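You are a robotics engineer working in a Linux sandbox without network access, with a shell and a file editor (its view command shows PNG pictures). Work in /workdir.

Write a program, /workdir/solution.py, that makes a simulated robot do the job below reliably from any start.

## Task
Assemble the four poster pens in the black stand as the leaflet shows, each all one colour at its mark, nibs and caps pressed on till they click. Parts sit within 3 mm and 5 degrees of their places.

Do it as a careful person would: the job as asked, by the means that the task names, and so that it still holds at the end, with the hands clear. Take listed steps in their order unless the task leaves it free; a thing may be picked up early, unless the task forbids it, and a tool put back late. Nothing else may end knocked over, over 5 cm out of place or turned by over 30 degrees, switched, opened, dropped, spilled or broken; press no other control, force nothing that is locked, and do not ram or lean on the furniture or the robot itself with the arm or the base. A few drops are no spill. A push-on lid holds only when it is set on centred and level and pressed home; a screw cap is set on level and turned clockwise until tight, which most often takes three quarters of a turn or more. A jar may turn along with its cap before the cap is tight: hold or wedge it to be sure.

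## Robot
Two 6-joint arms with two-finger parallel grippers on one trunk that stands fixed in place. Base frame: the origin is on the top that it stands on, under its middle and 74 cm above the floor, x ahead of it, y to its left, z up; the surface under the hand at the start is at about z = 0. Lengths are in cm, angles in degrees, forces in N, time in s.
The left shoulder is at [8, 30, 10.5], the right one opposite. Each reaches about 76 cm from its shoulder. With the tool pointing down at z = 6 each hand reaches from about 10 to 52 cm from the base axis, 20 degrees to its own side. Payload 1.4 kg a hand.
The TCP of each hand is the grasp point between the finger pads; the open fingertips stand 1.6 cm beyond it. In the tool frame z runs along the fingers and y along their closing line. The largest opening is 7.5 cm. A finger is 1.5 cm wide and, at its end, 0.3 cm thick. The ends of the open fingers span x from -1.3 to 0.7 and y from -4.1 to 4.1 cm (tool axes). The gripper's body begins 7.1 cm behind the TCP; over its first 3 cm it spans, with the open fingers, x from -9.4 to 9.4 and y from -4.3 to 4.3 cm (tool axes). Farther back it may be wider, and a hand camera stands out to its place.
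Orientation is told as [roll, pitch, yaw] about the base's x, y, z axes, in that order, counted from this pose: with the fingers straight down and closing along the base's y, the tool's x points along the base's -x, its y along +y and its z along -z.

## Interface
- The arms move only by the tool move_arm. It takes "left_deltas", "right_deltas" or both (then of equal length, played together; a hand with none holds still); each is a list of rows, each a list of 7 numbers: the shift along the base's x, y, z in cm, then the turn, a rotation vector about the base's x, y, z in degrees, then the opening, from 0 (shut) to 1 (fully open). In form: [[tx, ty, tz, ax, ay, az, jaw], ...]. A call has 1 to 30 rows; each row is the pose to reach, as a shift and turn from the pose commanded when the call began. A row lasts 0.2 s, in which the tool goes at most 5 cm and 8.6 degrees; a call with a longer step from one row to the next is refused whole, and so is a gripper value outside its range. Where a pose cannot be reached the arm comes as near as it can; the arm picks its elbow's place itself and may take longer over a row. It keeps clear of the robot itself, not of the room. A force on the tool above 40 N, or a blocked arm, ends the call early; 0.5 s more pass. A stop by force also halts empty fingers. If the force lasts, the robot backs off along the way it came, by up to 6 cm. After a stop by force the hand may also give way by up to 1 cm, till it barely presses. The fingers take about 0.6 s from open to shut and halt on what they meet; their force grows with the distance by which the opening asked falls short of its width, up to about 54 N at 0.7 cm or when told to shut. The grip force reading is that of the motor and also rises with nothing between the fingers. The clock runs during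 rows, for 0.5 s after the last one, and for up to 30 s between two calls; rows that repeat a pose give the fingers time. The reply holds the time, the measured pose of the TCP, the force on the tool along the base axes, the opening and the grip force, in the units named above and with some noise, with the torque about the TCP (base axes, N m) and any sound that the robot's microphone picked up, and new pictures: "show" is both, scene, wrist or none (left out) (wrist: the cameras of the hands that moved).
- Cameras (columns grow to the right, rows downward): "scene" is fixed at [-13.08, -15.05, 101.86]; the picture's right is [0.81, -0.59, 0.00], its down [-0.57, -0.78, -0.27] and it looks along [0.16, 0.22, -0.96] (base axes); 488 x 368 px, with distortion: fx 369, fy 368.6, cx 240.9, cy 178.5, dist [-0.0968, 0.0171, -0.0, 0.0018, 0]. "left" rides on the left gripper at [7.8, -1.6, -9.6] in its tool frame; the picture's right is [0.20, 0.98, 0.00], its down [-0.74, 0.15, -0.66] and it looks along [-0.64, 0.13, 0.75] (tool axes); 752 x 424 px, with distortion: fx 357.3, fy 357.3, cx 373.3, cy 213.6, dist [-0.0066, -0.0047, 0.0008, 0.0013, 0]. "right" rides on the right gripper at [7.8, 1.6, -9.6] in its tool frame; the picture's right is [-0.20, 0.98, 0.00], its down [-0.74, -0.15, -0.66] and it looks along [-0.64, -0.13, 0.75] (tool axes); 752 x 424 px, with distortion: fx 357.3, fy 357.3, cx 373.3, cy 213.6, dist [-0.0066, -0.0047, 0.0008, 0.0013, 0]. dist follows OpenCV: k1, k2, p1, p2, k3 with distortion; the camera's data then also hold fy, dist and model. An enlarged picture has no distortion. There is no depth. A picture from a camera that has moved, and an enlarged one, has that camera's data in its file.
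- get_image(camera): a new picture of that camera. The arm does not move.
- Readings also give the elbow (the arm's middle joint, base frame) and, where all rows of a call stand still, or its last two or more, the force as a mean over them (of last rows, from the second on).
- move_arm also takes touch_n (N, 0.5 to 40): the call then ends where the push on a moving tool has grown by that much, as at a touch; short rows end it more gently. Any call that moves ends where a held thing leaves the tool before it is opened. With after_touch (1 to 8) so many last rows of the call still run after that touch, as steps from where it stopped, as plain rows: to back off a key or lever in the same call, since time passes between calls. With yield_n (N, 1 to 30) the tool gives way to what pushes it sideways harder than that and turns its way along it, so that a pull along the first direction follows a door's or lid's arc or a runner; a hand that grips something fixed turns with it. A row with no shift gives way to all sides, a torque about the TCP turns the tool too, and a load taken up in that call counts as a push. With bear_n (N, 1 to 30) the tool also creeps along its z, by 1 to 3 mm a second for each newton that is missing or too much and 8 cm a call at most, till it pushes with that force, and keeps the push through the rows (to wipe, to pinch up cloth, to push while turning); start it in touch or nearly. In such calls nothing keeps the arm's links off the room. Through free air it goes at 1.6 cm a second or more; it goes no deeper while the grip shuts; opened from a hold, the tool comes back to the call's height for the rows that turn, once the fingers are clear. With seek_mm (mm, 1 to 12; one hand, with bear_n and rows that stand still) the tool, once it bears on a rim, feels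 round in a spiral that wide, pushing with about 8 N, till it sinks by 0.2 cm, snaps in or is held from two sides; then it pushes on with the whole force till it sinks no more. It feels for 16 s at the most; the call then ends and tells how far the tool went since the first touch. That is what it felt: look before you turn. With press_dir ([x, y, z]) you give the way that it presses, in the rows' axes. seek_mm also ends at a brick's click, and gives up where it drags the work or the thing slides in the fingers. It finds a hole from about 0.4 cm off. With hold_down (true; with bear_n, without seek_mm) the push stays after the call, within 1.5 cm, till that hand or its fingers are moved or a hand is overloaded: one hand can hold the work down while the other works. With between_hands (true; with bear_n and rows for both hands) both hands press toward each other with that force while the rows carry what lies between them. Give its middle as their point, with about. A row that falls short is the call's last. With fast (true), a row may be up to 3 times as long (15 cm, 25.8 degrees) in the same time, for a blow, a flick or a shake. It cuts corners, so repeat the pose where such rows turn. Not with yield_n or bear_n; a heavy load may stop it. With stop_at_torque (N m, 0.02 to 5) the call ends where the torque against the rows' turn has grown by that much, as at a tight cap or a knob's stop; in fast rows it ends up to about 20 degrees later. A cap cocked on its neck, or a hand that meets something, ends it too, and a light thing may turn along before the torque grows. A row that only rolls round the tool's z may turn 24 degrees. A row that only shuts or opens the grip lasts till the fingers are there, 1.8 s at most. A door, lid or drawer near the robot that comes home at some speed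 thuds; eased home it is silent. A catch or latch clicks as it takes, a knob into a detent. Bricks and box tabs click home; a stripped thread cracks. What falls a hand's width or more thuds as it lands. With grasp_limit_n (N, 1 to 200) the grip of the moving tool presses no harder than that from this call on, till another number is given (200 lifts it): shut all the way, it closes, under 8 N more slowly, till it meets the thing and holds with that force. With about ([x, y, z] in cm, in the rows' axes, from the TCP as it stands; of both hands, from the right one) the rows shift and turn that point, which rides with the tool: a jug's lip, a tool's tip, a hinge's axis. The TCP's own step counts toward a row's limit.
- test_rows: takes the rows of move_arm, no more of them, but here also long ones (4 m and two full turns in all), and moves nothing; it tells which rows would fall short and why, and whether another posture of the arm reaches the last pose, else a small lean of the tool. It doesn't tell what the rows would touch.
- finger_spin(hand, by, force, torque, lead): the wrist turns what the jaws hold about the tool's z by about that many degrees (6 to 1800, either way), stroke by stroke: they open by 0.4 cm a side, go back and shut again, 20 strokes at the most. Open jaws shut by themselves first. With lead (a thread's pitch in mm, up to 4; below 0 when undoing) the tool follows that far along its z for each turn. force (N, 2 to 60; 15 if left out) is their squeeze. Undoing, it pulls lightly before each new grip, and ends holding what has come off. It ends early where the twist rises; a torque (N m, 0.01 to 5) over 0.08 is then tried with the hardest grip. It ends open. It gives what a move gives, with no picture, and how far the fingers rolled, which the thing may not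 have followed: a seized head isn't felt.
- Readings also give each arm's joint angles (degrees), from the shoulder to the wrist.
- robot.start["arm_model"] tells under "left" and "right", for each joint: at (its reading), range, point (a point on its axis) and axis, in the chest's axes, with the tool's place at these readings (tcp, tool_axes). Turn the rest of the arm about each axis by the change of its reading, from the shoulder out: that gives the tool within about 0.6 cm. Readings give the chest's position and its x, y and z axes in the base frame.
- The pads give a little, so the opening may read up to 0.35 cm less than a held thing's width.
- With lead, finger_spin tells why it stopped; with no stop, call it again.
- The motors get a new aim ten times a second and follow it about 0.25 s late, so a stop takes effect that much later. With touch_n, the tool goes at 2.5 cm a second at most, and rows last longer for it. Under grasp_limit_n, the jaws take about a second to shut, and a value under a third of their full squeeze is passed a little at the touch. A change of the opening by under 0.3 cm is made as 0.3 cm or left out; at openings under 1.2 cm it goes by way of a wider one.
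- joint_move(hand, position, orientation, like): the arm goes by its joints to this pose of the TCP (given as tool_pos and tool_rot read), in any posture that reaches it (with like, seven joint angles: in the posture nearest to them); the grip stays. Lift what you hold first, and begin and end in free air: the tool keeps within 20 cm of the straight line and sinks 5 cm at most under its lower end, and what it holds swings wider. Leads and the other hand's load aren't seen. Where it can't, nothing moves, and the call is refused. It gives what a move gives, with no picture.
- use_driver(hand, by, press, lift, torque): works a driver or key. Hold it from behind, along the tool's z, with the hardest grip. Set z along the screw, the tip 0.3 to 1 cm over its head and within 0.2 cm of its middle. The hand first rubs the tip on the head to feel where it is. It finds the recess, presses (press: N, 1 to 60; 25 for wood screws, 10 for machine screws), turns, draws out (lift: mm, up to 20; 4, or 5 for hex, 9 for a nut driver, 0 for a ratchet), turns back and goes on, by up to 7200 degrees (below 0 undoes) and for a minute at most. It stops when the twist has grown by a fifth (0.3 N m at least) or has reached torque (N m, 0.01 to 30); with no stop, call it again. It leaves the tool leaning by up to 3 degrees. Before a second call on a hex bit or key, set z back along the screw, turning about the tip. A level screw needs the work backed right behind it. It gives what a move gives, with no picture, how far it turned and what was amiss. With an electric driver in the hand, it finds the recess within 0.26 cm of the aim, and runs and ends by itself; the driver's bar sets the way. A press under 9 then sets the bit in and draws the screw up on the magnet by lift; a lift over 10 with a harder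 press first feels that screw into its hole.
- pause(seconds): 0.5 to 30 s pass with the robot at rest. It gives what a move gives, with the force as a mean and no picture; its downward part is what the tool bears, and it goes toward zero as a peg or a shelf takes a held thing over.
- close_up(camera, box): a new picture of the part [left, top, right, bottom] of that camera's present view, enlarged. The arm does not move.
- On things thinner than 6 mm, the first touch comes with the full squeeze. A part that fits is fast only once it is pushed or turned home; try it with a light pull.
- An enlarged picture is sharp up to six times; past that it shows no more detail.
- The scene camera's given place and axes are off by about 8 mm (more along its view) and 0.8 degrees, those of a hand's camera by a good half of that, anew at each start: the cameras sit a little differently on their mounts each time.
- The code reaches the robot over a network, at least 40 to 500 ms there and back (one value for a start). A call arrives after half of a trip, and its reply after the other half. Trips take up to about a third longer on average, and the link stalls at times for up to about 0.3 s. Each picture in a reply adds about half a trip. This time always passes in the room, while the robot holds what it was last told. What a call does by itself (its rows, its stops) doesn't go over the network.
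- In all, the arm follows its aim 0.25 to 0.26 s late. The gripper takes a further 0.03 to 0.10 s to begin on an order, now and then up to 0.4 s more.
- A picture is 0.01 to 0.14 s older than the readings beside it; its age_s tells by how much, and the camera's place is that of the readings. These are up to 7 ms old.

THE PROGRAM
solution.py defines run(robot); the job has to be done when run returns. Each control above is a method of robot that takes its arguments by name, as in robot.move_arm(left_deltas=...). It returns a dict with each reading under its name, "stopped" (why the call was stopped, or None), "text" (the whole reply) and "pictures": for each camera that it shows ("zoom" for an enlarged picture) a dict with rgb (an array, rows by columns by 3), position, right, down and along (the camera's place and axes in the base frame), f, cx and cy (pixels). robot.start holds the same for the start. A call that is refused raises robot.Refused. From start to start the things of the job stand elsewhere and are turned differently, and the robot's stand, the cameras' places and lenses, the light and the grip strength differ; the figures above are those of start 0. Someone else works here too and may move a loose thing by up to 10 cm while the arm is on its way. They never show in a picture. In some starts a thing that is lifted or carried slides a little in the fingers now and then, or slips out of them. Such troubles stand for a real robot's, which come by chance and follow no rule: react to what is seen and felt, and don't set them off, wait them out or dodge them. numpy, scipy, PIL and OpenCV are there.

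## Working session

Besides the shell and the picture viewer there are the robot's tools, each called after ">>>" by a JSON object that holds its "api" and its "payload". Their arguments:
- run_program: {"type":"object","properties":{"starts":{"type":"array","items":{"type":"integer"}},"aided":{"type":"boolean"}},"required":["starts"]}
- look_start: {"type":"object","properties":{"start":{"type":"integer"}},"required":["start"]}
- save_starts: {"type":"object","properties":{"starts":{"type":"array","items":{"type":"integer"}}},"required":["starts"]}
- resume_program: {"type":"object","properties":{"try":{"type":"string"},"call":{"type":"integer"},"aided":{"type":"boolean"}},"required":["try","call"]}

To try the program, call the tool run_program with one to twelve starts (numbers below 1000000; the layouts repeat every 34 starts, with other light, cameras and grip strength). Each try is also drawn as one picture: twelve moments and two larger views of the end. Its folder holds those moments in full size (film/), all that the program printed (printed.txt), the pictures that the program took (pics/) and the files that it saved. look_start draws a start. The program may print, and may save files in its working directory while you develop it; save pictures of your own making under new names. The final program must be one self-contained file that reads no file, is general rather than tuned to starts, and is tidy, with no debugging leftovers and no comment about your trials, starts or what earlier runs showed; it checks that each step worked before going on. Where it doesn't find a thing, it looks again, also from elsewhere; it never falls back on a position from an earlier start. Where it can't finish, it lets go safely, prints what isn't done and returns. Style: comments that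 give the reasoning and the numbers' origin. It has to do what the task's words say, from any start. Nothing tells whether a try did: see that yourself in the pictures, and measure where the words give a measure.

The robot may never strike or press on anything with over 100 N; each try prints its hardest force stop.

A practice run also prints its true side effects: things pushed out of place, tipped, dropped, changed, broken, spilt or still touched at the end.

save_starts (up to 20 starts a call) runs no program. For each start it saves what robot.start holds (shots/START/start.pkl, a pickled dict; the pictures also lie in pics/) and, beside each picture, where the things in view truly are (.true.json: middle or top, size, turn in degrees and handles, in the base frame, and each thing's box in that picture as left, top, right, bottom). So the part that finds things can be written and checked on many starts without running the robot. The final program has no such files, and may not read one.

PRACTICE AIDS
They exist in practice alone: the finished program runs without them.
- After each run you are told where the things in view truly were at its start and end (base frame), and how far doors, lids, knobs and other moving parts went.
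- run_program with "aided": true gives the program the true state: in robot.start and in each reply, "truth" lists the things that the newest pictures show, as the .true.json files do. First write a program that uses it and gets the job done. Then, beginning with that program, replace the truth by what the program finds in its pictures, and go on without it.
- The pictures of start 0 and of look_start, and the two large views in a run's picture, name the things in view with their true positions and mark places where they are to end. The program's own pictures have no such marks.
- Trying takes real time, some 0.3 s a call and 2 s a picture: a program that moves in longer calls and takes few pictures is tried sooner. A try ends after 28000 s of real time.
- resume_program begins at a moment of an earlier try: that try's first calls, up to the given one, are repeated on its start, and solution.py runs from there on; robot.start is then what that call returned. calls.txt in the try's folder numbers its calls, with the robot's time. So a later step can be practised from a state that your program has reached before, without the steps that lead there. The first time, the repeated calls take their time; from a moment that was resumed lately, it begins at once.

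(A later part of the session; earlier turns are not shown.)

```bash
cd /workdir && wc -l src/*.py dev/*.py && cat dev/mk.sh && cat src/80_job.py
```

```text
   159 src/10_geom.py
   192 src/20_space.py
   192 src/30_view.py
   182 src/35_colour.py
   136 src/40_arm.py
   105 src/45_calib.py
   150 src/50_parts.py
   240 src/55_find.py
   353 src/60_cell.py
   161 src/70_grips.py
   388 src/80_job.py
    67 dev/ana.py
    79 dev/base.py
    14 dev/blk.py
     2 dev/blob.py
    30 dev/chk.py
    38 dev/common.py
    25 dev/e1.py
    34 dev/e2.py
    31 dev/e3.py
    10 dev/e4.py
    29 dev/e5.py
     8 dev/e6.py
     9 dev/e7.py
    15 dev/e8.py
    28 dev/e9.py
     8 dev/ed.py
    12 dev/fake.py
    13 dev/full.py
    53 dev/off.py
     9 dev/shots.py
     8 dev/sv.py
    26 dev/worlds.py
  2806 total
#!/bin/bash
cd /workdir; cat src/*.py dev/common.py "$@" > solution.py; python3 -m py_compile solution.py

# ------------------------------------------------------------------------------------------------
# The assembly
# ------------------------------------------------------------------------------------------------

# For each shape: what it goes into or onto, the height of its foot over that one's foot when it is
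# home, and how far above that the two first meet. The barrel's height counts from the table.
SEATS = {BARREL: (None, HOLE_FLOOR, STAND_SIZE[2] - HOLE_FLOOR), CORE: (BARREL, 0.35, 8.85),
         NIB: (BARREL, 8.4, 0.8), CAP: (NIB, 1.08, 3.0)}
HOVER = 1.8  # above the meeting place: more than the arm sags, plus the calibration's error
CORE_DEPTH = 5.0  # the fingers cannot follow the core into the barrel; from there it slides home
CARRY_FORCE, ROUGH_FORCE = 30, 12
AWKWARD = 8  # the cost of a plan for a nib that lies in the open is about 7
PATIENCE = 8  # tries for each part


def between_pads(held):
    """The nearest pose (tool frame) that flat pads allow: the axis in their middle plane."""
    return shift(held[:3, 3] * [1, 0, 1]) @ turn(1, np.degrees(np.arctan2(held[0, 2], held[2, 2])))


def upright_at(tool, held, place):
    """The tool pose nearest to this one in which the held part stands upright at place."""
    now = tool @ held
    axis = np.cross(now[:3, 2], Z)
    straight = twist(np.r_[0, 0, 0, unit(axis) * angle_between(now[:3, 2], Z)]) @ now
    return pose(straight[:3, :3], place) @ inverse(held)


def correct(views, move):
    """Moves the arm of these pictures within the model of the room."""
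    views[0].arm.local = move @ views[0].arm.local
    for view in views:
        view.place()


class Job(Cell):
    stand_in_doubt = False

    def base_of(self, part):
        return self.parts.get((SEATS[part.shape][0], part.colour))

    def seat(self, part):
        """Where the part's foot is to end. A pen may lean a little, so its top is what counts."""
        _, height, entry = SEATS[part.shape]
        if part.shape is BARREL:
            return carry(self.stand, [[SLOT_X[part.colour], HOLE_Y, height]])[0]
        return carry(self.base_of(part).pose, [(height + entry) * Z])[0] - entry * Z

    def way_in(self, part):
        """The part's pose where the fingers let go, and how far above that it hovers."""
        entry = SEATS[part.shape][2]
        depth = 2.5 if part.shape is CORE else entry
        return shift(self.seat(part) + (entry - depth) * Z), depth + HOVER

    def anchor(self, views, mark, hiding=(), spread=1.0):
        """Corrects the arm's calibration where it is now, by the stand or a rack in its pictures."""
        solids = self.solids([mark]) + list(hiding)
        known, outline = (self.stand, stand_outline(solids)) if mark is STAND else (mark.top, mark.outline(solids))
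        fit = fit_outline(views, outline, known, spread * np.array([0.5, 0.5, 0.4, 0.8, 0.8, 1]), 0.7 * spread)
        note("anchor", "stand" if mark is STAND else "rack", "f%.2f n%d" % (fit.found, fit.count), untwist(inverse(known) @ fit.pose))
        if fit.found < 0.6 or fit.count < 15:
            return False
        correct(views, known @ inverse(fit.pose))
        return True

    def inspect(self, arm, part):
        """Measures a resting part, and its near neighbours, from the waiting hand."""
        marks = sorted([STAND] + self.racks,
                       key=lambda mark: length((self.stand if mark is STAND else mark.top)[:2, 3] - part.pose[:2, 3]))
        wide = arm.look()
        anchored = any(self.anchor([wide], mark) for mark in marks[:2])
        hull = part.shape.hull(part.pose)
        near = [other for other in self.parts.values() if other is not part and not other.fitted
                and any(solid.distance(hull).min() < 2 for solid in other.solids())]
        view = arm.frame(np.vstack([other.shape.hull(other.pose) for other in [part] + near]), 1.0)
        solids = self.solids([part])
        fit = fit_part([view], part, part.pose, solids, reach=0.6)
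        if fit.merit < SURE[part.shape] and not part.fitted:
            note_fit("doubt", view, part, fit)
            unknown = unexplained(view, self.screens(), [other for other in self.parts.values() if other is not part])
            fit = max([fit] + [found for found, _ in self.finds(view, part, unknown, solids)], key=lambda fit: fit.merit)
        note_fit("inspect", view, part, fit)
        at = fit.pose if part.fitted else self.rested(view, part, fit.pose)
        if fit.merit < SURE[part.shape] - 0.15 or at is None:
            if part.fitted:
                return self.check(arm, part)
            part.lose(part.pose)
            raise Trouble("the %s is not where it was" % part.name)
        # So near, the part's size tells its distance as well as an anchor does, and better than the calibration.
        correct([view], shift((0.5 if anchored else 1) * (at - fit.pose)[:3, 3]))
        note("   rested", (at - fit.pose)[:3, 3])
        part.move_to(at)
        if abs(at[2, 2]) < 0.9 or part.certainty < 1:
            part.pose = part.weigh(part.pose, way_round(view, part, part.pose, solids))
        for other in near:
            fit = fit_part([view], other, other.pose, self.solids([other]), reach=0.6)
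            note_fit("near", view, other, fit)
            if fit.merit > SURE[other.shape] and (at := self.rested(view, other, fit.pose)) is not None:
                other.move_to(at)

    def grasp(self, part, pick, force):
        """Shuts the fingers on a part; gives the pick as it was finally made."""
        arm = pick.arm
        part.tried.append(pick.tool)
        self.go(arm, arm.joints_for(raised(pick.tool, pick.rise)))
        arm.set_jaw(pick.opening)
        self.inspect(arm, part)
        pick = min(picks(self, arm, part, pick.rough, pick), key=lambda pick: pick.cost, default=None)
        if pick is None:
            raise Trouble("the %s needs another grip" % part.name)
        note("pick lean %d open %.2f cost %.2f" % (pick.lean, pick.opening, pick.cost))
        arm.set_jaw(pick.opening)
        for height in np.linspace(pick.rise - 1.1, 0, int(pick.rise))[:-1]:
            arm.settle(raised(pick.tool, height), (0.25, 0.4), 4)
        arm.settle(pick.tool, (0.18, 0.12), 5)
        arm.set_jaw(0, grasp_limit_n=force)
        note("grip", arm.opening, arm.reply[arm.side + "_gripper_force"], arm.miss(pick.tool))
        # The pads give by up to 0.35 cm; a rough grip may also come to lie on a thinner stretch.
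        if not -0.38 - 0.5 * pick.rough < arm.opening - pick.width < 0.15 + 0.2 * pick.rough:
            arm.set_jaw(pick.opening)
            raise Trouble("the fingers missed the %s" % part.name)
        held = inverse(arm.tool) @ part.pose
        arm.part, arm.rough = part, pick.rough
        arm.held = shift(-Y * part.shape.middle(held)) @ held if pick.rough else between_pads(held)
        return pick

    def choose(self, part):
        """A pick for putting the part in or, if all of those are awkward, for laying it down elsewhere."""
        pick, cost = plan(self, part, *self.way_in(part))
        if cost > AWKWARD and part.moves < PATIENCE:
            rough, rough_cost = plan(self, part, rough=True)
            pick = rough if AWKWARD + 0.7 * rough_cost + 2 * part.moves < cost else pick
        if pick is None:
            raise Trouble("there is no grip for the %s" % part.name)
        return pick

    def fetch(self, part):
        """Gives the arm that holds the part, fit to be put in."""
        while not (arm := self.holder(part)) or arm.rough:
            if arm:
                self.put_down(arm)
                continue
            pick = self.choose(part)
            pick = self.grasp(part, pick, ROUGH_FORCE if pick.rough else CARRY_FORCE)
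            part.pose, start = None, pick.arm.tool
            for height in np.linspace(0, pick.rise, 4)[1:]:
                pick.arm.slide(raised(start, height))
        return arm

    def aim(self, arm, first):
        """Measures the held part and its place in one picture."""
        part, base = arm.part, self.base_of(arm.part)
        mouth = self.seat(part) + SEATS[part.shape][2] * Z
        views = [arm.look()] if first else []
        anchored = first and self.anchor(views, STAND, part.solids(arm.tool @ arm.held))
        shown = [part.shape.hull(arm.tool @ arm.held), circle(mouth, 1, 8)[0]] + [mouth - 3.5 * Z] * bool(base)
        views.append(arm.frame(np.vstack(shown), 0.9))
        view, hiding = views[-1], part.solids(arm.tool @ arm.held)
        if base:
            spread = [0.15, 0.15, 0.05, 1, 1] if anchored else [0.4, 0.4, 0.15, 1, 1] if first else [0.1, 0.1, 0.03, 0.3, 0.3]
            fit = fit_part(views, base, base.pose, self.solids([base]) + hiding, spread, 0.5 if first else 0.25)
            note_fit("target", view, base, fit)
            note("   moved", untwist(inverse(base.pose) @ fit.pose))
            seen = fit.found > 0.55 and fit.count > 20
            base.pose = fit.pose if seen else base.pose
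            seen |= anchored and fit.count <= 20  # it is hidden, but the stand tells where it is
        else:
            seen = self.anchor(views, STAND, hiding, 0.3)
        if first and not seen:
            self.stand_in_doubt = True
            raise Trouble("the place for the %s is not where it was" % part.name)
        guess, solids = view.tool @ arm.held, self.solids()
        fit = fit_part([view], part, guess, solids, [0.3, 0.2, 0.3, 2, 3] if first else [0.15, 0.1, 0.1, 0.7, 1], 0.5 if first else 0.25)
        if fit.found < 0.55:  # it may have slid or swung between the pads
            note_fit("doubt", view, part, fit)
            grip = shift(carry(inverse(arm.held), [FINGERTIP / 2])[0] * Z)
            fits = [fit_part([view], part, guess @ grip @ shift([x, 0, z]) @ turn(1, swing) @ inverse(grip), solids, [0.4, 0.2, 0.4, 2, 5], 0.5)
                    for x, z, swing in grid([0], [-1.4, -0.7, 0, 0.7], [-20, -10, 0, 10, 20])]
            best = max(fits, key=lambda fit: fit.found * min(fit.count, 60))
            fit = best if best.found > fit.found + 0.15 else fit
        note_fit("held", view, part, fit)
        note("   moved in hand", untwist(inverse(guess) @ fit.pose), "off", fit.pose[:3, 3] - self.seat(part))
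        if fit.found > 0.5:
            arm.held = inverse(view.tool) @ fit.pose

    def over_seat(self, arm, height):
        """The tool's pose in which the held part is this high above where it first meets its place."""
        return upright_at(arm.tool, arm.held, self.seat(arm.part) + (SEATS[arm.part.shape][2] + height) * Z)

    def lower(self, arm, heights, aside=0):
        """Takes the held part down through these heights; False where something is in its way."""
        return all(arm.settle(shift(aside * np.ones(3)) @ self.over_seat(arm, height), (np.inf, 0.24), 2) for height in heights)

    def insert(self, arm):
        part = arm.part
        goal, rise = self.way_in(part)
        tool, cost = placings(self, arm, part, arm.held, arm.opening, goal, rise)
        if cost == np.inf:
            raise Trouble("the hand has no room to put the %s in" % part.name)
        self.go(arm, arm.joints_for(raised(tool, rise)))
        self.aim(arm, True)
        arm.snapped = False
        arm.settle(self.over_seat(arm, 0.9), (0.3, 0.3), 3)
        depth = SEATS[part.shape][2] - (0.1 if part.shape is BARREL else 0.25)
        if part.shape is CORE:
            depth = min(CORE_DEPTH, carry(inverse(arm.held), PAD_RIM)[:, 2].min() - 0.4)
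        # The wrist is too soft to slide a part that has caught on the rim, so it lifts off and tries anew,
        # in a widening spiral. Going steadily down keeps the joints' friction on one side, and errors small.
        for attempt in range(9):
            above, aside = arm.command, carry(turn(2, 137 * attempt), [0.07 * np.sqrt(max(attempt - 1, 0)) * X])[0]
            for height in (0.6, 0.35):
                arm.slide(self.over_seat(arm, height))
            if attempt % 3 == 0:
                self.aim(arm, False)
            if self.lower(arm, np.linspace(0.1, -min(depth, 0.8), 4), aside):
                break
            note("blocked")
            arm.play(np.linspace(arm.command, above, 4)[1:])
            arm.slide(self.over_seat(arm, 1.0))
        else:
            part.certainty = 0
            raise Trouble("the %s does not go in" % part.name)
        part.fitted = True
        self.lower(arm, np.linspace(-0.8, -depth, int(depth / 0.7) + 1)[1:])
        note("in", (arm.tool @ arm.held)[:3, 3] - self.seat(part), arm.reply[arm.side + "_ft_force"])

    def free_spots(self, arm, part):
        """Open patches of the table round the racks, near to the arm but not too near to the robot."""
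        row = [self.stand[1, 3]] + [rack.top[1, 3] for rack in self.racks]
        spots = grid(np.arange(14, 30, 1.5), np.arange(min(row) - 19, max(row) + 19, 1.5), [1])
        room = np.min([solid.distance(spots) for solid in self.solids()], 0)
        worth = np.minimum(room, part.shape.length / 2 + 5) - abs(spots[:, 0] - 22) / 6 - [stretch(arm, shift(spot)) for spot in spots]
        for _ in range(4):
            yield spots[worth.argmax()]
            worth[length(spots - spots[worth.argmax()]) < 9] = -99

    def put_down(self, arm):
        """Sets the held part down on the table, standing or lying, where it is easy to take again."""
        part, shape, options = arm.part, arm.part.shape, []
        for spot in self.free_spots(arm, part):
            for tilt, heading in [(0, 0)] + [(shape.lying[0], heading) for heading in range(0, 360, 30)]:
                goal = shift(spot) @ turn(2, heading) @ turn(1, tilt) @ shift(-Z * shape.length / 2)
                goal = raised(goal, -shape.hull(goal)[:, 2].min())
                tool, cost = placings(self, arm, part, arm.held, arm.opening, raised(goal, 0.6), 2.4)
                options += [(cost + self.random.uniform(0, 3) * (tilt > 0), cost, goal, tool)] * int(cost < np.inf)
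        best = (np.inf, None, None)
        for count, (_, cost, goal, tool) in enumerate(sorted(options, key=lambda option: option[0])):
            if best[0] < AWKWARD - 3 + count / 3:
                break
            part.pose, part.tried, arm.part = goal, [], None
            best = min(best, (cost / 3 + min(plan(self, part, *self.way_in(part))[1], 30), goal, tool), key=lambda option: option[0])
            part.pose, arm.part = None, part
        cost, goal, tool = best
        if tool is None:
            raise Trouble("there is no room to put the %s down" % part.name)
        note("put down", part.name, goal[:3, 3], goal[:3, 2], cost)
        self.go(arm, arm.joints_for(raised(tool, 2.4)))
        for height in (1.5, 0.7, 0.1, -0.3, -0.6, -0.8):
            arm.slide(raised(tool, height))
        self.release(arm)
        part.pose, part.moves = goal, part.moves + 1

    def press(self, arm):
        """Pushes straight down on the held part, harder step by step, till it snaps."""
        part = arm.part
        arm.set_jaw(0, grasp_limit_n=200)
        rest = arm.command
        for force in range(6, 40, 3):
            if arm.snapped or abs(arm.reply[arm.side + "_ft_force"][2]) > 36:
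                break
            # The joints are springs: these offsets make them push along the pen and not to the side.
            lead = torques(arm.true_links(arm.q), self.seat(part), -force * Z) / STIFFNESS
            if not arm.play(np.linspace(arm.command, rest + lead, 3)[1:]):
                break
            note("press", force, (arm.tool @ arm.held)[:3, 3] - self.seat(part), arm.reply[arm.side + "_ft_force"])
        arm.play(np.linspace(arm.command, rest, 5)[1:])
        part.clicked = arm.snapped

    def release(self, arm):
        """Opens the fingers and lifts them clear of the part."""
        part, arm.part = arm.part, None
        part.pose = arm.tool @ arm.held
        arm.play([arm.q + 0.3 * (arm.command - arm.q)], jaw=arm.opening + 1.2)
        tips = carry(arm.tool, TIP_CORNERS)[:, 2].min()
        away = raised(arm.tool, part.shape.hull(part.pose)[:, 2].max() - tips + 1.2)
        arm.slide(stepped(arm.tool, step_between(arm.tool, away) / 3))
        arm.settle(away, (0.5, 0.5), 2)

    def check(self, arm, part):
        """Looks whether the part is in its place; if the hand's view does not show it, from other sides."""
        shown = self.base_of(part) if part.shape is CORE else part
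        part.pose, wides = shift(self.seat(part)), []
        hull = np.vstack([shown.shape.hull(shown.pose), part.pose[:3, 3] - Z])
        for _ in range(3):
            wides.append(self.look_over(hull[::7], wides, (16, 26)) if wides else arm.look())
            self.anchor(wides[-1:], STAND)
            views = [wides[-1], wides[-1].arm.frame(hull, 1.0)]
            fit = fit_part(views, shown, shown.pose, self.solids([shown]), [0.2, 0.2, 0.5, 2, 2])
            note_fit("check", views[-1], shown, fit)
            note("   off", fit.pose[:3, 3] - self.seat(shown))
            if fit.found > 0.55 and fit.count > 20 and length(fit.pose[:3, 3] - self.seat(shown)) < 0.8:
                shown.pose = fit.pose
                return
            if part.clicked:
                return
        part.lose(part.pose)
        self.stand_in_doubt = True
        raise Trouble("the %s is not in its place" % part.name)

    def holder(self, part):
        return next((arm for arm in self.arms if arm.part is part), None)

    def advance(self, part):
        """Takes a part from wherever it is to its place, and presses it home if it is one that snaps."""
        if self.stand_in_doubt:
            self.find_stand_again()
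            self.stand_in_doubt = False
        if not part.fitted:
            if part.sought:
                self.search(part)
            arm = self.fetch(part)
            self.insert(arm)
            # Fingers that lie across the pen cannot press: the wrist would give way.
            if part.shape in (NIB, CAP) and (arm.snapped or angle_between(arm.tool[:3, 2], -Z) < 35):
                self.press(arm)
            self.release(arm)
            self.check(arm, part)
        if not self.done(part):
            pick = plan(self, part)[0]
            if pick is None:
                raise Trouble("there is no grip to press the %s with" % part.name)
            arm = pick.arm
            arm.snapped = False
            self.grasp(part, pick, 200)
            self.press(arm)
            self.release(arm)
            self.check(arm, part)
        if not self.done(part):
            raise Trouble("the %s did not snap" % part.name)

    def done(self, part):
        return part.fitted and (part.clicked or part.shape in (BARREL, CORE))

    def recover(self):
        """After a trouble: notes what has slipped out, and lifts the hands off the work."""
        for arm in self.arms:
            if arm.part:
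                arm.play([arm.command] * 4)  # empty fingers have shut by then
                if arm.part.fitted:
                    self.release(arm)
                elif arm.opening < HOLDS[arm.part.shape][0]:
                    note("lost", arm.part.name, arm.tool[:3, 3])
                    arm.part.lose(arm.tool)
                    arm.part = None
            for _ in range(4):
                up = raised(arm.tool, 1.2)
                if self.space(arm, arm.opening).clearance(arm.q)[0] > 1 or joint_room(arm.joints_for(up)) < 0:
                    break
                arm.slide(up)

    def attempt(self, step, *arguments):
        """Runs a step; after a trouble the hands are made safe, and False is given."""
        try:
            step(*arguments)
            return True
        except Trouble as trouble:
            note("TROUBLE", trouble)
            with contextlib.suppress(Trouble):
                self.recover()
            return False

    def stage(self, shape):
        """One step of the leaflet, for all pens that have come this far."""
        before = SHAPES[:SHAPES.index(shape)]
        parts = [self.parts[shape, colour] for colour in range(4) if all(self.done(self.parts[s, colour]) for s in before)]
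        while left := [part for part in parts if not self.done(part) and part.failures < PATIENCE]:
            # A part that gave trouble comes last: its neighbours may make room.
            part = min(left, key=lambda part: (part.failures, part.pose is None or part.pose[2, 2] < 0.9))
            # While it is in the hand it gets a second chance; after that, a new grip.
            if self.attempt(self.advance, part) or self.holder(part) and self.attempt(self.advance, part):
                continue
            part.failures += 1
            for _ in range(3):
                if self.holder(part):
                    self.attempt(self.put_down, self.holder(part))
            if self.holder(part):
                raise Trouble("the %s could not be put down" % part.name)
```

```bash
cd /workdir && cat src/70_grips.py && cat dev/full.py
```

```text
# ------------------------------------------------------------------------------------------------
# Grips. The part's axis lies between the pads; the fingers may lean from along it (0) to across it.
# ------------------------------------------------------------------------------------------------

# For each shape: its radius where it is held, that stretch of its length, and the heights down to
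# which the fingers may come. They leave free what goes into a hole, and keep off the nib's flange.
HOLDS = {BARREL: (0.9, 3.2, 9.2, [6.8, 5.2, 3.6]), CORE: (0.58, 2.8, 7.8, [5.6, 4.2, 2.8]),
         NIB: (0.68, 1.1, 2.4, [1.22, 1.5]), CAP: (0.975, 0.2, 3.75, [1.5, 0.7, 2.3])}
# At this lean the wrist is right above the part, so that pressing does not bend it.
BEST_LEAN = 13
TIP_CORNERS = [[FINGER_BACK[0], 0, FINGER_Z[0]], [FINGER_FRONT, 0, FINGER_Z[0]]]
PAD_RIM = np.array([[x, 0, z] for z in np.linspace(1.6, -1.6, 33) for x in np.linspace(finger_at(z)[0], FINGER_FRONT, 12)])


def fitting_grips(shape):
    """Grips with which a part can be put in: the tool's poses in its frame, leans, widths and costs."""
    waist, low, high, feet = HOLDS[shape]
    lean, reach, foot = grid(np.arange(BEST_LEAN - 102, 92, 6), np.arange(-1.5, 1.6, 0.12), feet).T
    tools = shift(reach[:, None] * X) @ turn(1, -lean) @ FINGERS_DOWN @ shift(-FINGERTIP)
    pad = carry(tools, PAD_RIM)
    tools[:, 2, 3] += foot - np.where(abs(pad[..., 0]) < 0.8, pad[..., 2], 9).min(1)
    # The line of contact should be long, and well inside the pad.
    x, _, z = np.moveaxis(carry(inverse(tools), np.linspace(low, high, 60)[:, None] * Z), -1, 0)
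    inside = np.min([1.6 - z, z + 2, FINGER_FRONT - x, 0.75 * (x - finger_at(z)[0])], 0)
    contact = ramp(inside, 0, 0.45).mean(1) * (high - low)
    cost = 2 * ramp(contact, 1.1, 0.3) + ramp(contact, 2.2, 0) + abs(lean - BEST_LEAN) / 30
    # The camera has to see the part's foot and what is below it: its picture ends 10 degrees off the
    # tool's z. The top of a long part must stay out of the gripper's body.
    x, _, z = np.moveaxis(carry(inverse(tools), [-1.5 * Z, shape.length * Z]), -1, 0)
    sight = np.degrees(np.arctan2(7.8 - x[:, 0], 9.6 + z[:, 0]))
    cost += ramp(sight, 19, 13) + 0.4 * abs(feet[0] - foot)
    good = (contact > 0.35) & (sight > 13) & (z[:, 1] > -4.5)
    return tools[good], lean[good], np.full(good.sum(), 2 * waist), cost[good]


def rough_grips(shape):
    """Grips that only have to lay a part down elsewhere: anywhere across it, or end to end."""
    top = HOLDS[shape][2]
    lean, height, depth = grid(np.r_[-120:-40:10, 60:140:10], np.linspace(0.4, top - 0.4, 5), [1.25, 1.0, 0.7, 0.4]).T
    tools = shift(height[:, None] * Z) @ turn(1, -lean) @ FINGERS_DOWN @ shift(-depth[:, None] * Z)
    across = tools, lean, 0 * lean + 2 * shape.radius, ramp(depth, 0.9, 1.4) + abs(2 * height / top - 1) + abs(abs(lean) - 90) / 60
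    side, x, depth = grid([-90, 90], [0.3, 0, -0.35], [1.35, 1.1, 0.8, 0.5]).T
    tools = shift(shape.length / 2 * Z) @ turn(0, side) @ shift(-np.c_[x, 0 * x, depth])
    ends = tools, 2 * side, 0 * side + shape.length, ramp(depth, 0.9, 1.4) + abs(x) + 1.5 * (shape is NIB)
    return tuple(map(np.concatenate, zip(across, ends))) if shape.length < FULL_OPENING - 1.5 else across


GRIPS = {(shape, rough): (rough_grips if rough else fitting_grips)(shape) for shape in SHAPES for rough in (False, True)}


def raised(at, height):
    return shift(np.multiply.outer(height, Z)) @ at


def stretch(arm, at):
    """The cost of working far from the shoulder, where the joints' friction moves the hand most."""
    return 2 * ramp(length(at[:2, 3] - [6, 30 * SIDES[arm.side]]), 30, 70)


@dataclasses.dataclass
class Pick:
    """A way to take a part."""

    arm: Arm
    rough: bool
    lean: float
    tool: np.ndarray
    rise: float  # how far above that pose the hand waits
    opening: float
    width: float  # the opening and the part's pose in the tool frame, once the fingers have shut
    held: np.ndarray
    cost: float


def picks(cell, arm, part, rough, near=None):
    """Yields the best pick at each lean, the likeliest leans first; near limits them to one hand pose."""
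    grips, leans, widths, costs = GRIPS[part.shape, rough]
    upright = abs(part.pose[2, 2]) > 0.9
    spin, number = grid(np.arange(0, 360, 15 if upright else 6), np.arange(len(grips))).astype(int).T
    tools = along(part.pose[:3, 2], part.pose[:3, 3]) @ turn(2, spin) @ grips[number]
    tips = carry(tools, TIP_CORNERS)[..., 2].min(1)
    usable = (abs(tools[:, 2, 1]) < 0.23) & (tools[:, 2, 2] < -0.3) & (tips > 0.05)
    spin, number, tools, tips = spin[usable], number[usable], tools[usable], tips[usable]
    # The hand may sag by a centimetre on arrival; on the way back the part has to leave its hole.
    rise = np.maximum(part.shape.hull(part.pose)[:, 2].max() - tips + 1.5, part.shape.sunk + 1.3)
    room = np.minimum(joint_room(arm.joints_for(tools)), joint_room(arm.joints_for(raised(tools, rise))))
    cost = costs[number] + ramp(room, 15, 3) + 5 * abs(tools[:, 2, 1]) + stretch(arm, part.pose)
    usable = room > 3
    if near is None:  # a grip that came to nothing is not the first choice again
        cost += sum(1.5 * ramp(length(step_between(old, tools)[:, 3:]), 40, 10) for old in part.tried)
    else:
        apart = length(step_between(near.tool, tools)[:, 3:])
        usable, cost = usable & (apart < 25) & (abs(leans[number] - near.lean) < 13), cost + apart / 8
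    # The gaps between the part and the two fingers; in a tight spot one or both have to be small.
    gaps = [(0.65, 0.65), (0.35, 0.35)] if upright else list(itertools.product((0.65, 0.35, 0.2, 0.05), repeat=2))
    local = [solid for solid in cell.solids([part]) if solid.distance(part.pose[None, :3, 3])[0] < part.shape.length + 4]
    for lean in sorted(set(leans[number[usable]]), key=lambda lean: cost[usable & (leans[number] == lean)].min()):
        rows = np.flatnonzero(usable & (leans[number] == lean))
        if upright:  # nothing limits the depth of the grip, so the best few will do
            rows = rows[costs[number[rows]] <= np.sort(np.unique(costs[number[rows]]))[:3][-1]]
        width, options = widths[number[rows[0]]], []
        for a, b in gaps:
            beside, points = tools[rows] @ shift(Y * (a - b) / 2), hand_balls(arm.side, width + a + b)
            points = carry(beside, points[points[:, 2] > -1.5, :3])
            # Raised a little, the fingers' clearance is that to the sides and not that to what is below.
            touch, side = (np.min([solid.distance(points + height * Z).min(1) for solid in local]
                                  + [points[..., 2].min(1) + height], 0) for height in (0, 0.35))
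            play = np.minimum(side, min(a, b))
            total = cost[rows] + 4 * ramp(play, 0.35, 0) + 0.5 * ramp(min(a, b), 0.65, 0.05) + 0.3 * ramp(touch, 0.15, 0)
            options += [(total[k], rows[k], width + a + b, beside[k]) for k in np.flatnonzero((touch > 0.02) & (side > 0.04))]
        # The hand's body fares much the same in all options with one spin.
        options = list({spin[option[1]]: option for option in sorted(options, key=lambda option: -option[0])}.values())
        if not options:
            continue
        total, row, opening, tool = map(np.array, zip(*options))
        q = arm.joints_for(np.array([tool, raised(tool, rise[row])]))
        space = cell.space(arm, opening.max(), [part], other_at=parked(cell.other(arm).side))
        body = space.clearance(q.reshape(-1, 6), fingertips=False).reshape(2, -1).min(0)
        total = np.where(body > 0.4, total + 2 * ramp(body, 1.5, 0.4), np.inf)
        k, row = total.argmin(), row[total.argmin()]
        if body[k] > 0.4:
            yield Pick(arm, rough, lean, tool[k], rise[row], opening[k], width, inverse(turn(2, spin[row]) @ grips[number[row]]), total[k])


def placings(cell, arm, part, held, width, goal, rise):
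    """The best tool pose that puts the held part at goal, coming from rise cm above; and its cost."""
    tools = goal @ turn(2, np.arange(0, 360, 10)) @ inverse(held)
    q = arm.joints_for(raised(tools[:, None], np.array([0, rise / 2, rise])))
    room = joint_room(q).min(1)
    tools, q, room = tools[room > 1], q[room > 1], room[room > 1]
    if not len(tools):
        return None, np.inf
    pen = [other for other in cell.parts.values() if other.colour == part.colour and other.fitted]
    space = cell.space(arm, width + 1, [part] + pen, other_at=parked(cell.other(arm).side))
    clear = space.clearance(q.reshape(-1, 6)).reshape(-1, 3).min(1)
    # The camera should see the place past the other pens.
    eyes = (raised(tools, rise) @ arm.mount)[:, :3, 3]
    mouth, others = carry(goal, circle(Z * (rise - 1.5), 1.0, 8)[0]), cell.solids([part] + pen)
    hidden = np.array([free > 0.2 and in_shadow(mouth, eye, others, 0.1).mean() for eye, free in zip(eyes, clear)])
    cost = 2 * ramp(clear, 1.8, 0.4) + 1.5 * ramp(room, 20, 4) + 3 * hidden + 1.5 * stretch(arm, goal) + abs(q[:, 0, 4]) / 90
    # The grip that comes about differs a little from the planned one, so plans should not go to the limits.
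    cost += 4 * ramp(clear, 0.7, 0.2) + 4 * ramp(room, 6, 1)
    cost[clear <= 0.2] = np.inf
    return tools[cost.argmin()], cost.min()


def plan(cell, part, goal=None, rise=0, rough=False):
    """The cheapest pick (from which the part can be put at goal) or None; and the cost of it all."""
    best, best_cost = None, np.inf
    for arm in cell.arms:
        for pick in picks(cell, arm, part, rough):
            if pick.cost > best_cost + 1.5:
                break
            cost = pick.cost + 0.3 * (abs(arm.q - parked(arm.side)).max() < 8)
            if cost < best_cost and goal is not None:
                cost += placings(cell, arm, part, pick.held, pick.width, goal, rise)[1]
            if cost < best_cost:
                best, best_cost = pick, cost
    note("plan", part.name, "rough" * rough, best and '%s lean %d open %.2f cost %.2f %.2f' % (best.arm.side, best.lean, best.opening, best.cost, best_cost), best and best.held[:3, 3])
    return best, best_cost
def run(robot):
    import traceback,time
    job=Job(robot)
    try:
        job.survey();note('SURVEYED',len(TRACE),[p.name for p in job.parts.values() if p.pose is None])
        pickle.dump(dict(calib=calib_of(job),views=[]),open('survey.pkl','wb'))
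        for shape in SHAPES:
            job.stage(shape);note('STAGE DONE',shape.name,job.arms[0].reply['time_s'],job.arms[1].reply['time_s'])
            pickle.dump(dict(calib=calib_of(job),views=[]),open(shape.name+'.pkl','wb'))
        for a in job.arms: job.travel(a,parked(a.side))
    except Exception: note(traceback.format_exc());print(LOG[-1][-300:])
    print('undone',[p.name for p in job.parts.values() if not job.done(p)],'troubles',sum('TROUBLE' in l for l in LOG),'blocked',LOG.count('blocked'),'cpu %d'%time.process_time())
    dump(job)
```

```bash
cd /workdir && cat src/10_geom.py src/20_space.py
```

```text
import contextlib
import dataclasses
import functools
import itertools

import cv2
import numpy as np
from scipy.optimize import least_squares
from scipy.spatial.transform import Rotation

# ------------------------------------------------------------------------------------------------
# Poses (4 x 4 matrices; cm and degrees throughout)
# ------------------------------------------------------------------------------------------------

X, Y, Z = np.eye(3)


def pose(rotation=np.eye(3), place=(0, 0, 0)):
    rotation, place = np.asarray(rotation, float), np.asarray(place, float)
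    out = np.zeros(np.broadcast_shapes(rotation.shape[:-2], place.shape[:-1]) + (4, 4))
    out[..., :3, :3], out[..., :3, 3], out[..., 3, 3] = rotation, place, 1
    return out


def shift(place):
    return pose(place=place)


def turn(axis, degrees):
    """Pose(s) turned about the coordinate axis 0, 1 or 2."""
    angle = np.radians(degrees)
    out = np.zeros(np.shape(angle) + (4, 4)) + np.eye(4)
    i, j = (axis + 1) % 3, (axis + 2) % 3
    out[..., i, i] = out[..., j, j] = np.cos(angle)
    out[..., j, i], out[..., i, j] = np.sin(angle), -np.sin(angle)
    return out


def inverse(a):
    return np.linalg.inv(a)


def carry(a, points):
    """Points (n x 3) taken through the pose(s) a."""
    return np.asarray(points, float) @ np.swapaxes(a[..., :3, :3], -1, -2) + a[..., None, :3, 3]


def twist(six):
    """The pose of a shift and a rotation vector."""
    six = np.asarray(six, float)
    return pose(Rotation.from_rotvec(six[..., 3:], degrees=True).as_matrix(), six[..., :3])


def untwist(a):
    return np.concatenate([a[..., :3, 3], Rotation.from_matrix(a[..., :3, :3]).as_rotvec(degrees=True)], -1)


def step_between(a, b):
    """Shift and turn, both in base axes, that lead from pose a to pose b."""
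    return untwist(pose(b[..., :3, :3] @ np.swapaxes(a[..., :3, :3], -1, -2), b[..., :3, 3] - a[..., :3, 3]))


def stepped(a, six):
    """The pose a after such a shift and turn."""
    move = twist(six)
    return pose(move[..., :3, :3] @ a[..., :3, :3], a[..., :3, 3] + move[..., :3, 3])


def length(v):
    return np.linalg.norm(v, axis=-1)


def unit(v):
    return v / np.maximum(length(v), 1e-12)[..., None]


def angle_between(u, v):
    return np.degrees(np.arccos(np.clip((unit(u) * unit(v)).sum(-1), -1, 1)))


def along(axis, place):
    """A pose at place whose z is the given axis and whose y is level."""
    axis = unit(np.asarray(axis, float))
    heading = np.degrees(np.arctan2(axis[..., 1], axis[..., 0]))
    return shift(place) @ turn(2, heading) @ turn(1, angle_between(axis, Z))


def grid(*axes):
    return np.stack(np.meshgrid(*axes, indexing="ij"), -1).reshape(-1, len(axes)).astype(float)


# ------------------------------------------------------------------------------------------------
# The arms' kinematics. Lengths and ranges are those of robot.start["arm_model"], with the joints
# counted alike for both arms: heading, shoulder, elbow, wrist pitch, wrist side tilt, roll.
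# ------------------------------------------------------------------------------------------------

SIDES = {"left": 1, "right": -1}
FINGERS_DOWN = pose(np.diag([-1.0, 1.0, -1.0]))
UPPER_ARM, FOREARM, WRIST = 26.4, np.hypot(24.5, 6.0), 7.4
FOREARM_BEND = np.degrees(np.arctan2(6.0, 24.5))
WRIST_TO_TCP = np.array([4.4, 0, 16.63])
# The wrist's side tilt stays 10 degrees short of its range, where it is singular; the heading keeps
# the arms off what is behind the robot.
JOINT_RANGE = np.array([[-125, 125], [-60, 100], [25, 175], [-88, 88], [-78, 78], [-118, 118]], float)
# Servo stiffness in N cm per degree: 80 and 10 N m/rad, measured by pressing on the table.
STIFFNESS = np.radians([8000, 8000, 8000, 1000, 1000, 1000])
# What the links bend beyond the reading, in degrees per N cm, measured with the hand cameras.
GIVE = np.array([3, 3, 3, 35, 40, 40]) * 1e-4


def links(side, q):
    """The frames after each of the six joints, and the tool's frame."""
    q = np.asarray(q, float)
    heading = shift([6, 30 * SIDES[side], 10.5]) @ turn(2, q[..., 0])
    shoulder = heading @ shift([2, 0, 0]) @ turn(1, q[..., 1])
    elbow = shoulder @ shift([0, 0, UPPER_ARM]) @ turn(1, q[..., 2] - FOREARM_BEND)
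    pitch = elbow @ shift([0, 0, FOREARM]) @ turn(1, q[..., 3] + FOREARM_BEND - 180)
    tilt = pitch @ shift([0, 0, -WRIST]) @ turn(0, q[..., 4])
    roll = tilt @ turn(2, q[..., 5])
    return heading, shoulder, elbow, pitch, tilt, roll, roll @ FINGERS_DOWN @ shift(WRIST_TO_TCP)


def forward(side, q):
    return links(side, q)[-1]


def backward(side, tool):
    """Joint angles for the tool pose(s); NaN where it is out of reach."""
    wrist = tool[..., :3, 3] - tool[..., :3, :3] @ WRIST_TO_TCP - [6, 30 * SIDES[side], 10.5]
    heading = np.degrees(np.arctan2(wrist[..., 1], wrist[..., 0]))
    m = turn(2, -heading) @ tool @ FINGERS_DOWN
    pitch = np.arctan2(m[..., 0, 2], m[..., 2, 2]) + np.pi
    out = np.hypot(wrist[..., 0], wrist[..., 1]) - 2 - WRIST * np.sin(pitch)
    up = wrist[..., 2] - WRIST * np.cos(pitch)
    cosine = (out**2 + up**2 - UPPER_ARM**2 - FOREARM**2) / (2 * UPPER_ARM * FOREARM)
    bend = np.arccos(np.where(abs(cosine) < 1, cosine, np.nan))
    shoulder = np.arctan2(out, up) - np.arctan2(FOREARM * np.sin(bend), UPPER_ARM + FOREARM * np.cos(bend))
    elbow = bend + np.radians(FOREARM_BEND)
    angles = [np.radians(heading), shoulder, elbow, pitch - shoulder - elbow,
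              -np.arcsin(np.clip(m[..., 1, 2], -1, 1)), np.arctan2(m[..., 1, 0], m[..., 1, 1])]
    return np.degrees(np.stack(angles, -1))


def joint_room(q):
    """Degrees left to the nearest end of a joint's range."""
    return np.nan_to_num(np.minimum(q - JOINT_RANGE[:, 0], JOINT_RANGE[:, 1] - q), nan=-99).min(-1)


def torques(frames, point, force):
    """The joint torques (N cm) with which the arm exerts this force at this point."""
    return np.stack([(f[..., :3, axis] * np.cross(point - f[..., :3, 3], force)).sum(-1)
                     for f, axis in zip(frames, (2, 1, 1, 1, 0, 2))], -1)


def sag(q):
    """How far the joints give under the hand's weight (about 12 N, 6 cm past the wrist), unread."""
    frames = links("left", q)
    return -GIVE * torques(frames, carry(frames[5], [[0, 0, -6]])[..., 0, :], 12 * Z)


# ------------------------------------------------------------------------------------------------
# Clearance and path planning. The arm is a cloud of balls (x, y, z, radius); the room is boxes and
# rods with a signed distance. The hand's shape was measured in pictures of it from the side.
# ------------------------------------------------------------------------------------------------

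FINGER_FRONT = 0.6  # tool x of the fingers' straight edge, on the camera's side
FINGER_Z = np.array([1.6, 1.45, 1.0, 0.0, -1.0, -1.5, -2.0, -3.0, -4.0, -5.0, -5.3, -6.2])
FINGER_BACK = np.array([-0.65, -0.8, -1.2, -2.05, -3.0, -3.45, -3.9, -4.95, -6.3, -8.7, -9.5, -9.5])
FINGER_THICK = np.array([0.2, 0.29, 0.38, 0.55, 0.72, 0.88, 1.09, 1.5, 1.91, 2.32, 2.45, 2.45])
FINGERTIP, FULL_OPENING = np.array([0, 0, 1.6]), 7.5
HAND_TRAVEL = np.array([0.7, 0.7, 0.6, 0.45, 0.35, 0.22])  # the most, in cm for a degree of each joint


def finger_at(z):
    """Back edge and thickness of a finger at the tool's z."""
    return np.interp(-z, -FINGER_Z, FINGER_BACK), np.interp(-z, -FINGER_Z, FINGER_THICK)


def ball_chain(start, end, radius, count):
    return np.c_[np.linspace(start, end, count), np.full(count, radius)]


def hand_balls(side, opening):
    balls = []
    for z in (1.6, 1.0, 0.3, -0.5, -1.4, -2.3, -3.2, -4.2, -5.2, -6.2):
        back, thick = finger_at(z)
        across = np.linspace(back, FINGER_FRONT, int((FINGER_FRONT - back) / (0.9 if z > -2 else 1.6)) + 2)
        depths = (0, thick) if z > -4.5 else (thick,)
        balls += [(x, s * (opening / 2 + d), z, 0) for x in across for s in (-1, 1) for d in depths]
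    rail = np.c_[grid([-8.3, -6.3, -4.4, -2.5, -0.8], [-3.3, -1.1, 1.1, 3.3], [-7.3]), np.full(20, 1.2)]
    camera = np.array([8.7, -1.8 * SIDES[side], -10.8])
    return np.vstack([balls, rail, ball_chain([-4.4, 0, -10], [-4.4, 0, -19], 3.1, 5),
                      ball_chain([-8, 0, -9.5], [-8, 0, -10], 2.0, 1),
                      ball_chain([-1, 0, -12.4], camera, 0.9, 7), ball_chain(camera, camera, 2.0, 1)])


LINK_BALLS = {1: ball_chain([0, 0, 13], [0, 0, UPPER_ARM], 3.6, 5),
              2: np.vstack([ball_chain([-4, 0, 0], [0, 0, FOREARM], 3.6, 8), [[-1, 0, 0, 5.5]]]),
              3: np.array([[6.5, 0, -WRIST, 3.6], [3, 0, -3, 3.6]])}


def arm_balls(frames, hand):
    """Centres and radii of the hand's balls, and of the other links' balls."""
    centres = np.concatenate([carry(frames[k], balls[:, :3]) for k, balls in LINK_BALLS.items()], -2)
    return (carry(frames[-1], hand[:, :3]), hand[:, 3]), (centres, np.vstack(list(LINK_BALLS.values()))[:, 3])


class Box:
    colour = None

    def __init__(self, middle, size, margin=0.0):
        self.pose, self.into, self.half, self.margin = middle, inverse(middle), np.asarray(size) / 2, margin
        self.middle, self.span = middle[:3, 3], length(self.half) + margin

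    def distance(self, points):
        out = abs(points @ self.into[:3, :3].T + self.into[:3, 3]) - self.half
        return length(np.maximum(out, 0)) + np.minimum(out.max(-1), 0) - self.margin


class Rod:
    """A cylinder with flat ends."""

    def __init__(self, start, end, radius, colour=None):
        start, end = np.asarray(start, float), np.asarray(end, float)
        self.middle, self.axis, self.half = (start + end) / 2, unit(end - start), length(end - start) / 2
        self.radius, self.span, self.colour = radius, np.hypot(self.half, radius), colour

    def distance(self, points):
        offset = points - self.middle
        lengthwise = offset @ self.axis
        across = np.sqrt(np.maximum((offset**2).sum(-1) - lengthwise**2, 0)) - self.radius
        beyond = abs(lengthwise) - self.half
        return np.hypot(np.maximum(across, 0), np.maximum(beyond, 0)) + np.minimum(np.maximum(across, beyond), 0)


def capsule(start, end, radius):
    start, end = np.asarray(start, float), np.asarray(end, float)
    return Box(along(end - start, (start + end) / 2), (0, 0, length(end - start)), radius)


def robot_body():
    """The mast, which leans back, and the arms' feet."""
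    solids = [Rod([0, 0, 0], [0, 0, 9], 5.0), Rod([0, 0, 8], [-22, 0, 85], 2.4)]
    for y in (30, -30):
        solids += [Box(shift([5.6, y, 0.2]), (8, 20.5, 0.6)), Rod([6, y, 0], [6, y, 14], 4.2)]
    return solids


# Where the robot refuses to go, judging by its readings (mapped with test_rows): round the mast and
# the feet, and round the upper arm in that one's frame.
BARRED = [Box(shift([-0.3, 0, 0]), (6, 6, 14), 2.6), capsule([0, 0, 8], [-22, 0, 85], 2.3)]
BARRED += [solid for y in (30, -30) for solid in (Box(shift([5.6, y, 0]), (6.2, 18.6, 10), 1.2), capsule([6, y, 0], [6, y, 11], 4.4))]
BARRED_ARM = [capsule([0, 0, -0.5], [0, 0, UPPER_ARM], 4.4), capsule([0, -3.7, 0], [0, 3.7, 0], 2.3)]


def least_gap(centres, radii, solids, room):
    """For each cloud of balls: its distance from the solids, where that is less than room."""
    centres, room = centres.astype(np.float32), room.copy()
    low, high = centres.min(1) - radii.max(), centres.max(1) + radii.max()
    for solid in solids:
        near = length(solid.middle - np.clip(solid.middle, low, high)) < solid.span + room
        if near.any():
            room[near] = np.minimum(room[near], (solid.distance(centres[near]) - radii).min(1))
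    return room


class Space:
    """Clearance of one arm, with a given opening and what it holds, among fixed solids."""

    FAR = 3.0  # more clearance than this is of no interest

    def __init__(self, arm, opening, solids, loaded):
        self.arm, self.solids, self.bare = arm, solids, hand_balls(arm.side, opening)
        self.hand = np.vstack([self.bare, arm.part.shape.balls(arm.held)]) if loaded else self.bare

    def gaps(self, q, fingertips=True):
        """For each posture: its distances from the things and from the barred room."""
        q = np.atleast_2d(q)
        room = np.full((len(q), 2), -9.0)
        valid = np.flatnonzero(joint_room(q) > 0)
        hand = self.hand if fingertips else self.hand[self.hand[:, 2] < -1.5]
        for first in range(0, len(valid), 200):
            chunk = valid[first:first + 200]
            room[chunk] = np.c_[self.from_things(q[chunk], hand), self.from_barred(q[chunk])]
        return room

    def clearance(self, q, fingertips=True):
        return self.gaps(q, fingertips).min(1)

    def from_things(self, q, hand):
        room = np.full(len(q), self.FAR)
        for centres, radii in arm_balls(self.arm.true_links(q), hand):
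            room = least_gap(centres, radii, self.solids, np.minimum(room, (centres[..., 2] - radii).min(1)))
        return room

    def from_barred(self, q):
        """The barred room has its own margin, so the distance from it counts double."""
        frames = links(self.arm.side, q)
        hand, arm = arm_balls(frames, self.bare)
        room = least_gap(carry(inverse(frames[1]), hand[0]), hand[1], BARRED_ARM, np.full(len(q), self.FAR / 2))
        room = least_gap(*hand, BARRED, least_gap(*arm, BARRED[:2], room))
        for refused in self.arm.refused:
            room = np.minimum(room, length((q - refused) * HAND_TRAVEL) - 1.5)
        return 2 * room

    def sweep(self, a, b):
        """Joint poses from a to b, about a centimetre of the hand's travel apart."""
        travel = length((b - a) * HAND_TRAVEL)
        return np.linspace(a, b, int(travel) + 2)

    def path(self, start, goal, random):
        """Way points from start to goal by two random trees, or None."""
        ends = np.array([start, goal])
        end_room = self.gaps(ends)

        def free(a, b):
            # 1.5 cm covers the arm's lag at speed; near a tight end, that end's clearance has to do.
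            q = self.sweep(a, b)
            apart = abs(q[:, None] - ends).max(-1, keepdims=True)
            need = np.minimum(1.5, (end_room - 0.1 + 0.08 * np.maximum(apart - 2, 0)).min(1))
            return all((self.gaps(q[k::4]) >= need[k::4]).all() for k in range(min(4, len(q))))

        def branch(tree, k):
            return [] if k < 0 else branch(tree, tree[k][1]) + [tree[k][0]]

        way = [start, goal] if free(start, goal) else None
        trees = [[(start, -1)], [(goal, -1)]]
        for count in range(0 if way else 500):
            mine, other = trees[count % 2], trees[1 - count % 2]
            # Most ways lead over the things, so the samples lean towards a raised, bent-back arm.
            aim = ends[count % 2] + random.uniform(0, 1) * (ends[1 - count % 2] - ends[count % 2])
            aim = aim + ([0, -6, -14, -14, 0, 0] + random.normal(size=6) * 12) * random.uniform(0.3, 1.5 + count / 100)
            aim = np.clip(aim, JOINT_RANGE[:, 0] + 2, JOINT_RANGE[:, 1] - 2)
            k = int(np.argmin([length(node - aim) for node, _ in mine]))
            aim = mine[k][0] + (aim - mine[k][0]) * min(1, random.uniform(10, 60) / length(aim - mine[k][0]))
            if not free(mine[k][0], aim):
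                continue
            mine.append((aim, k))
            j = int(np.argmin([length(node - aim) for node, _ in other]))
            if free(aim, other[j][0]):
                way = branch(mine, len(mine) - 1) + branch(other, j)[::-1]
                way = way[::-1] if count % 2 else way
                break
        k = 0
        while way and k < len(way) - 2:
            if free(way[k], way[k + 2]):
                del way[k + 1]
            else:
                k += 1
        return way
```

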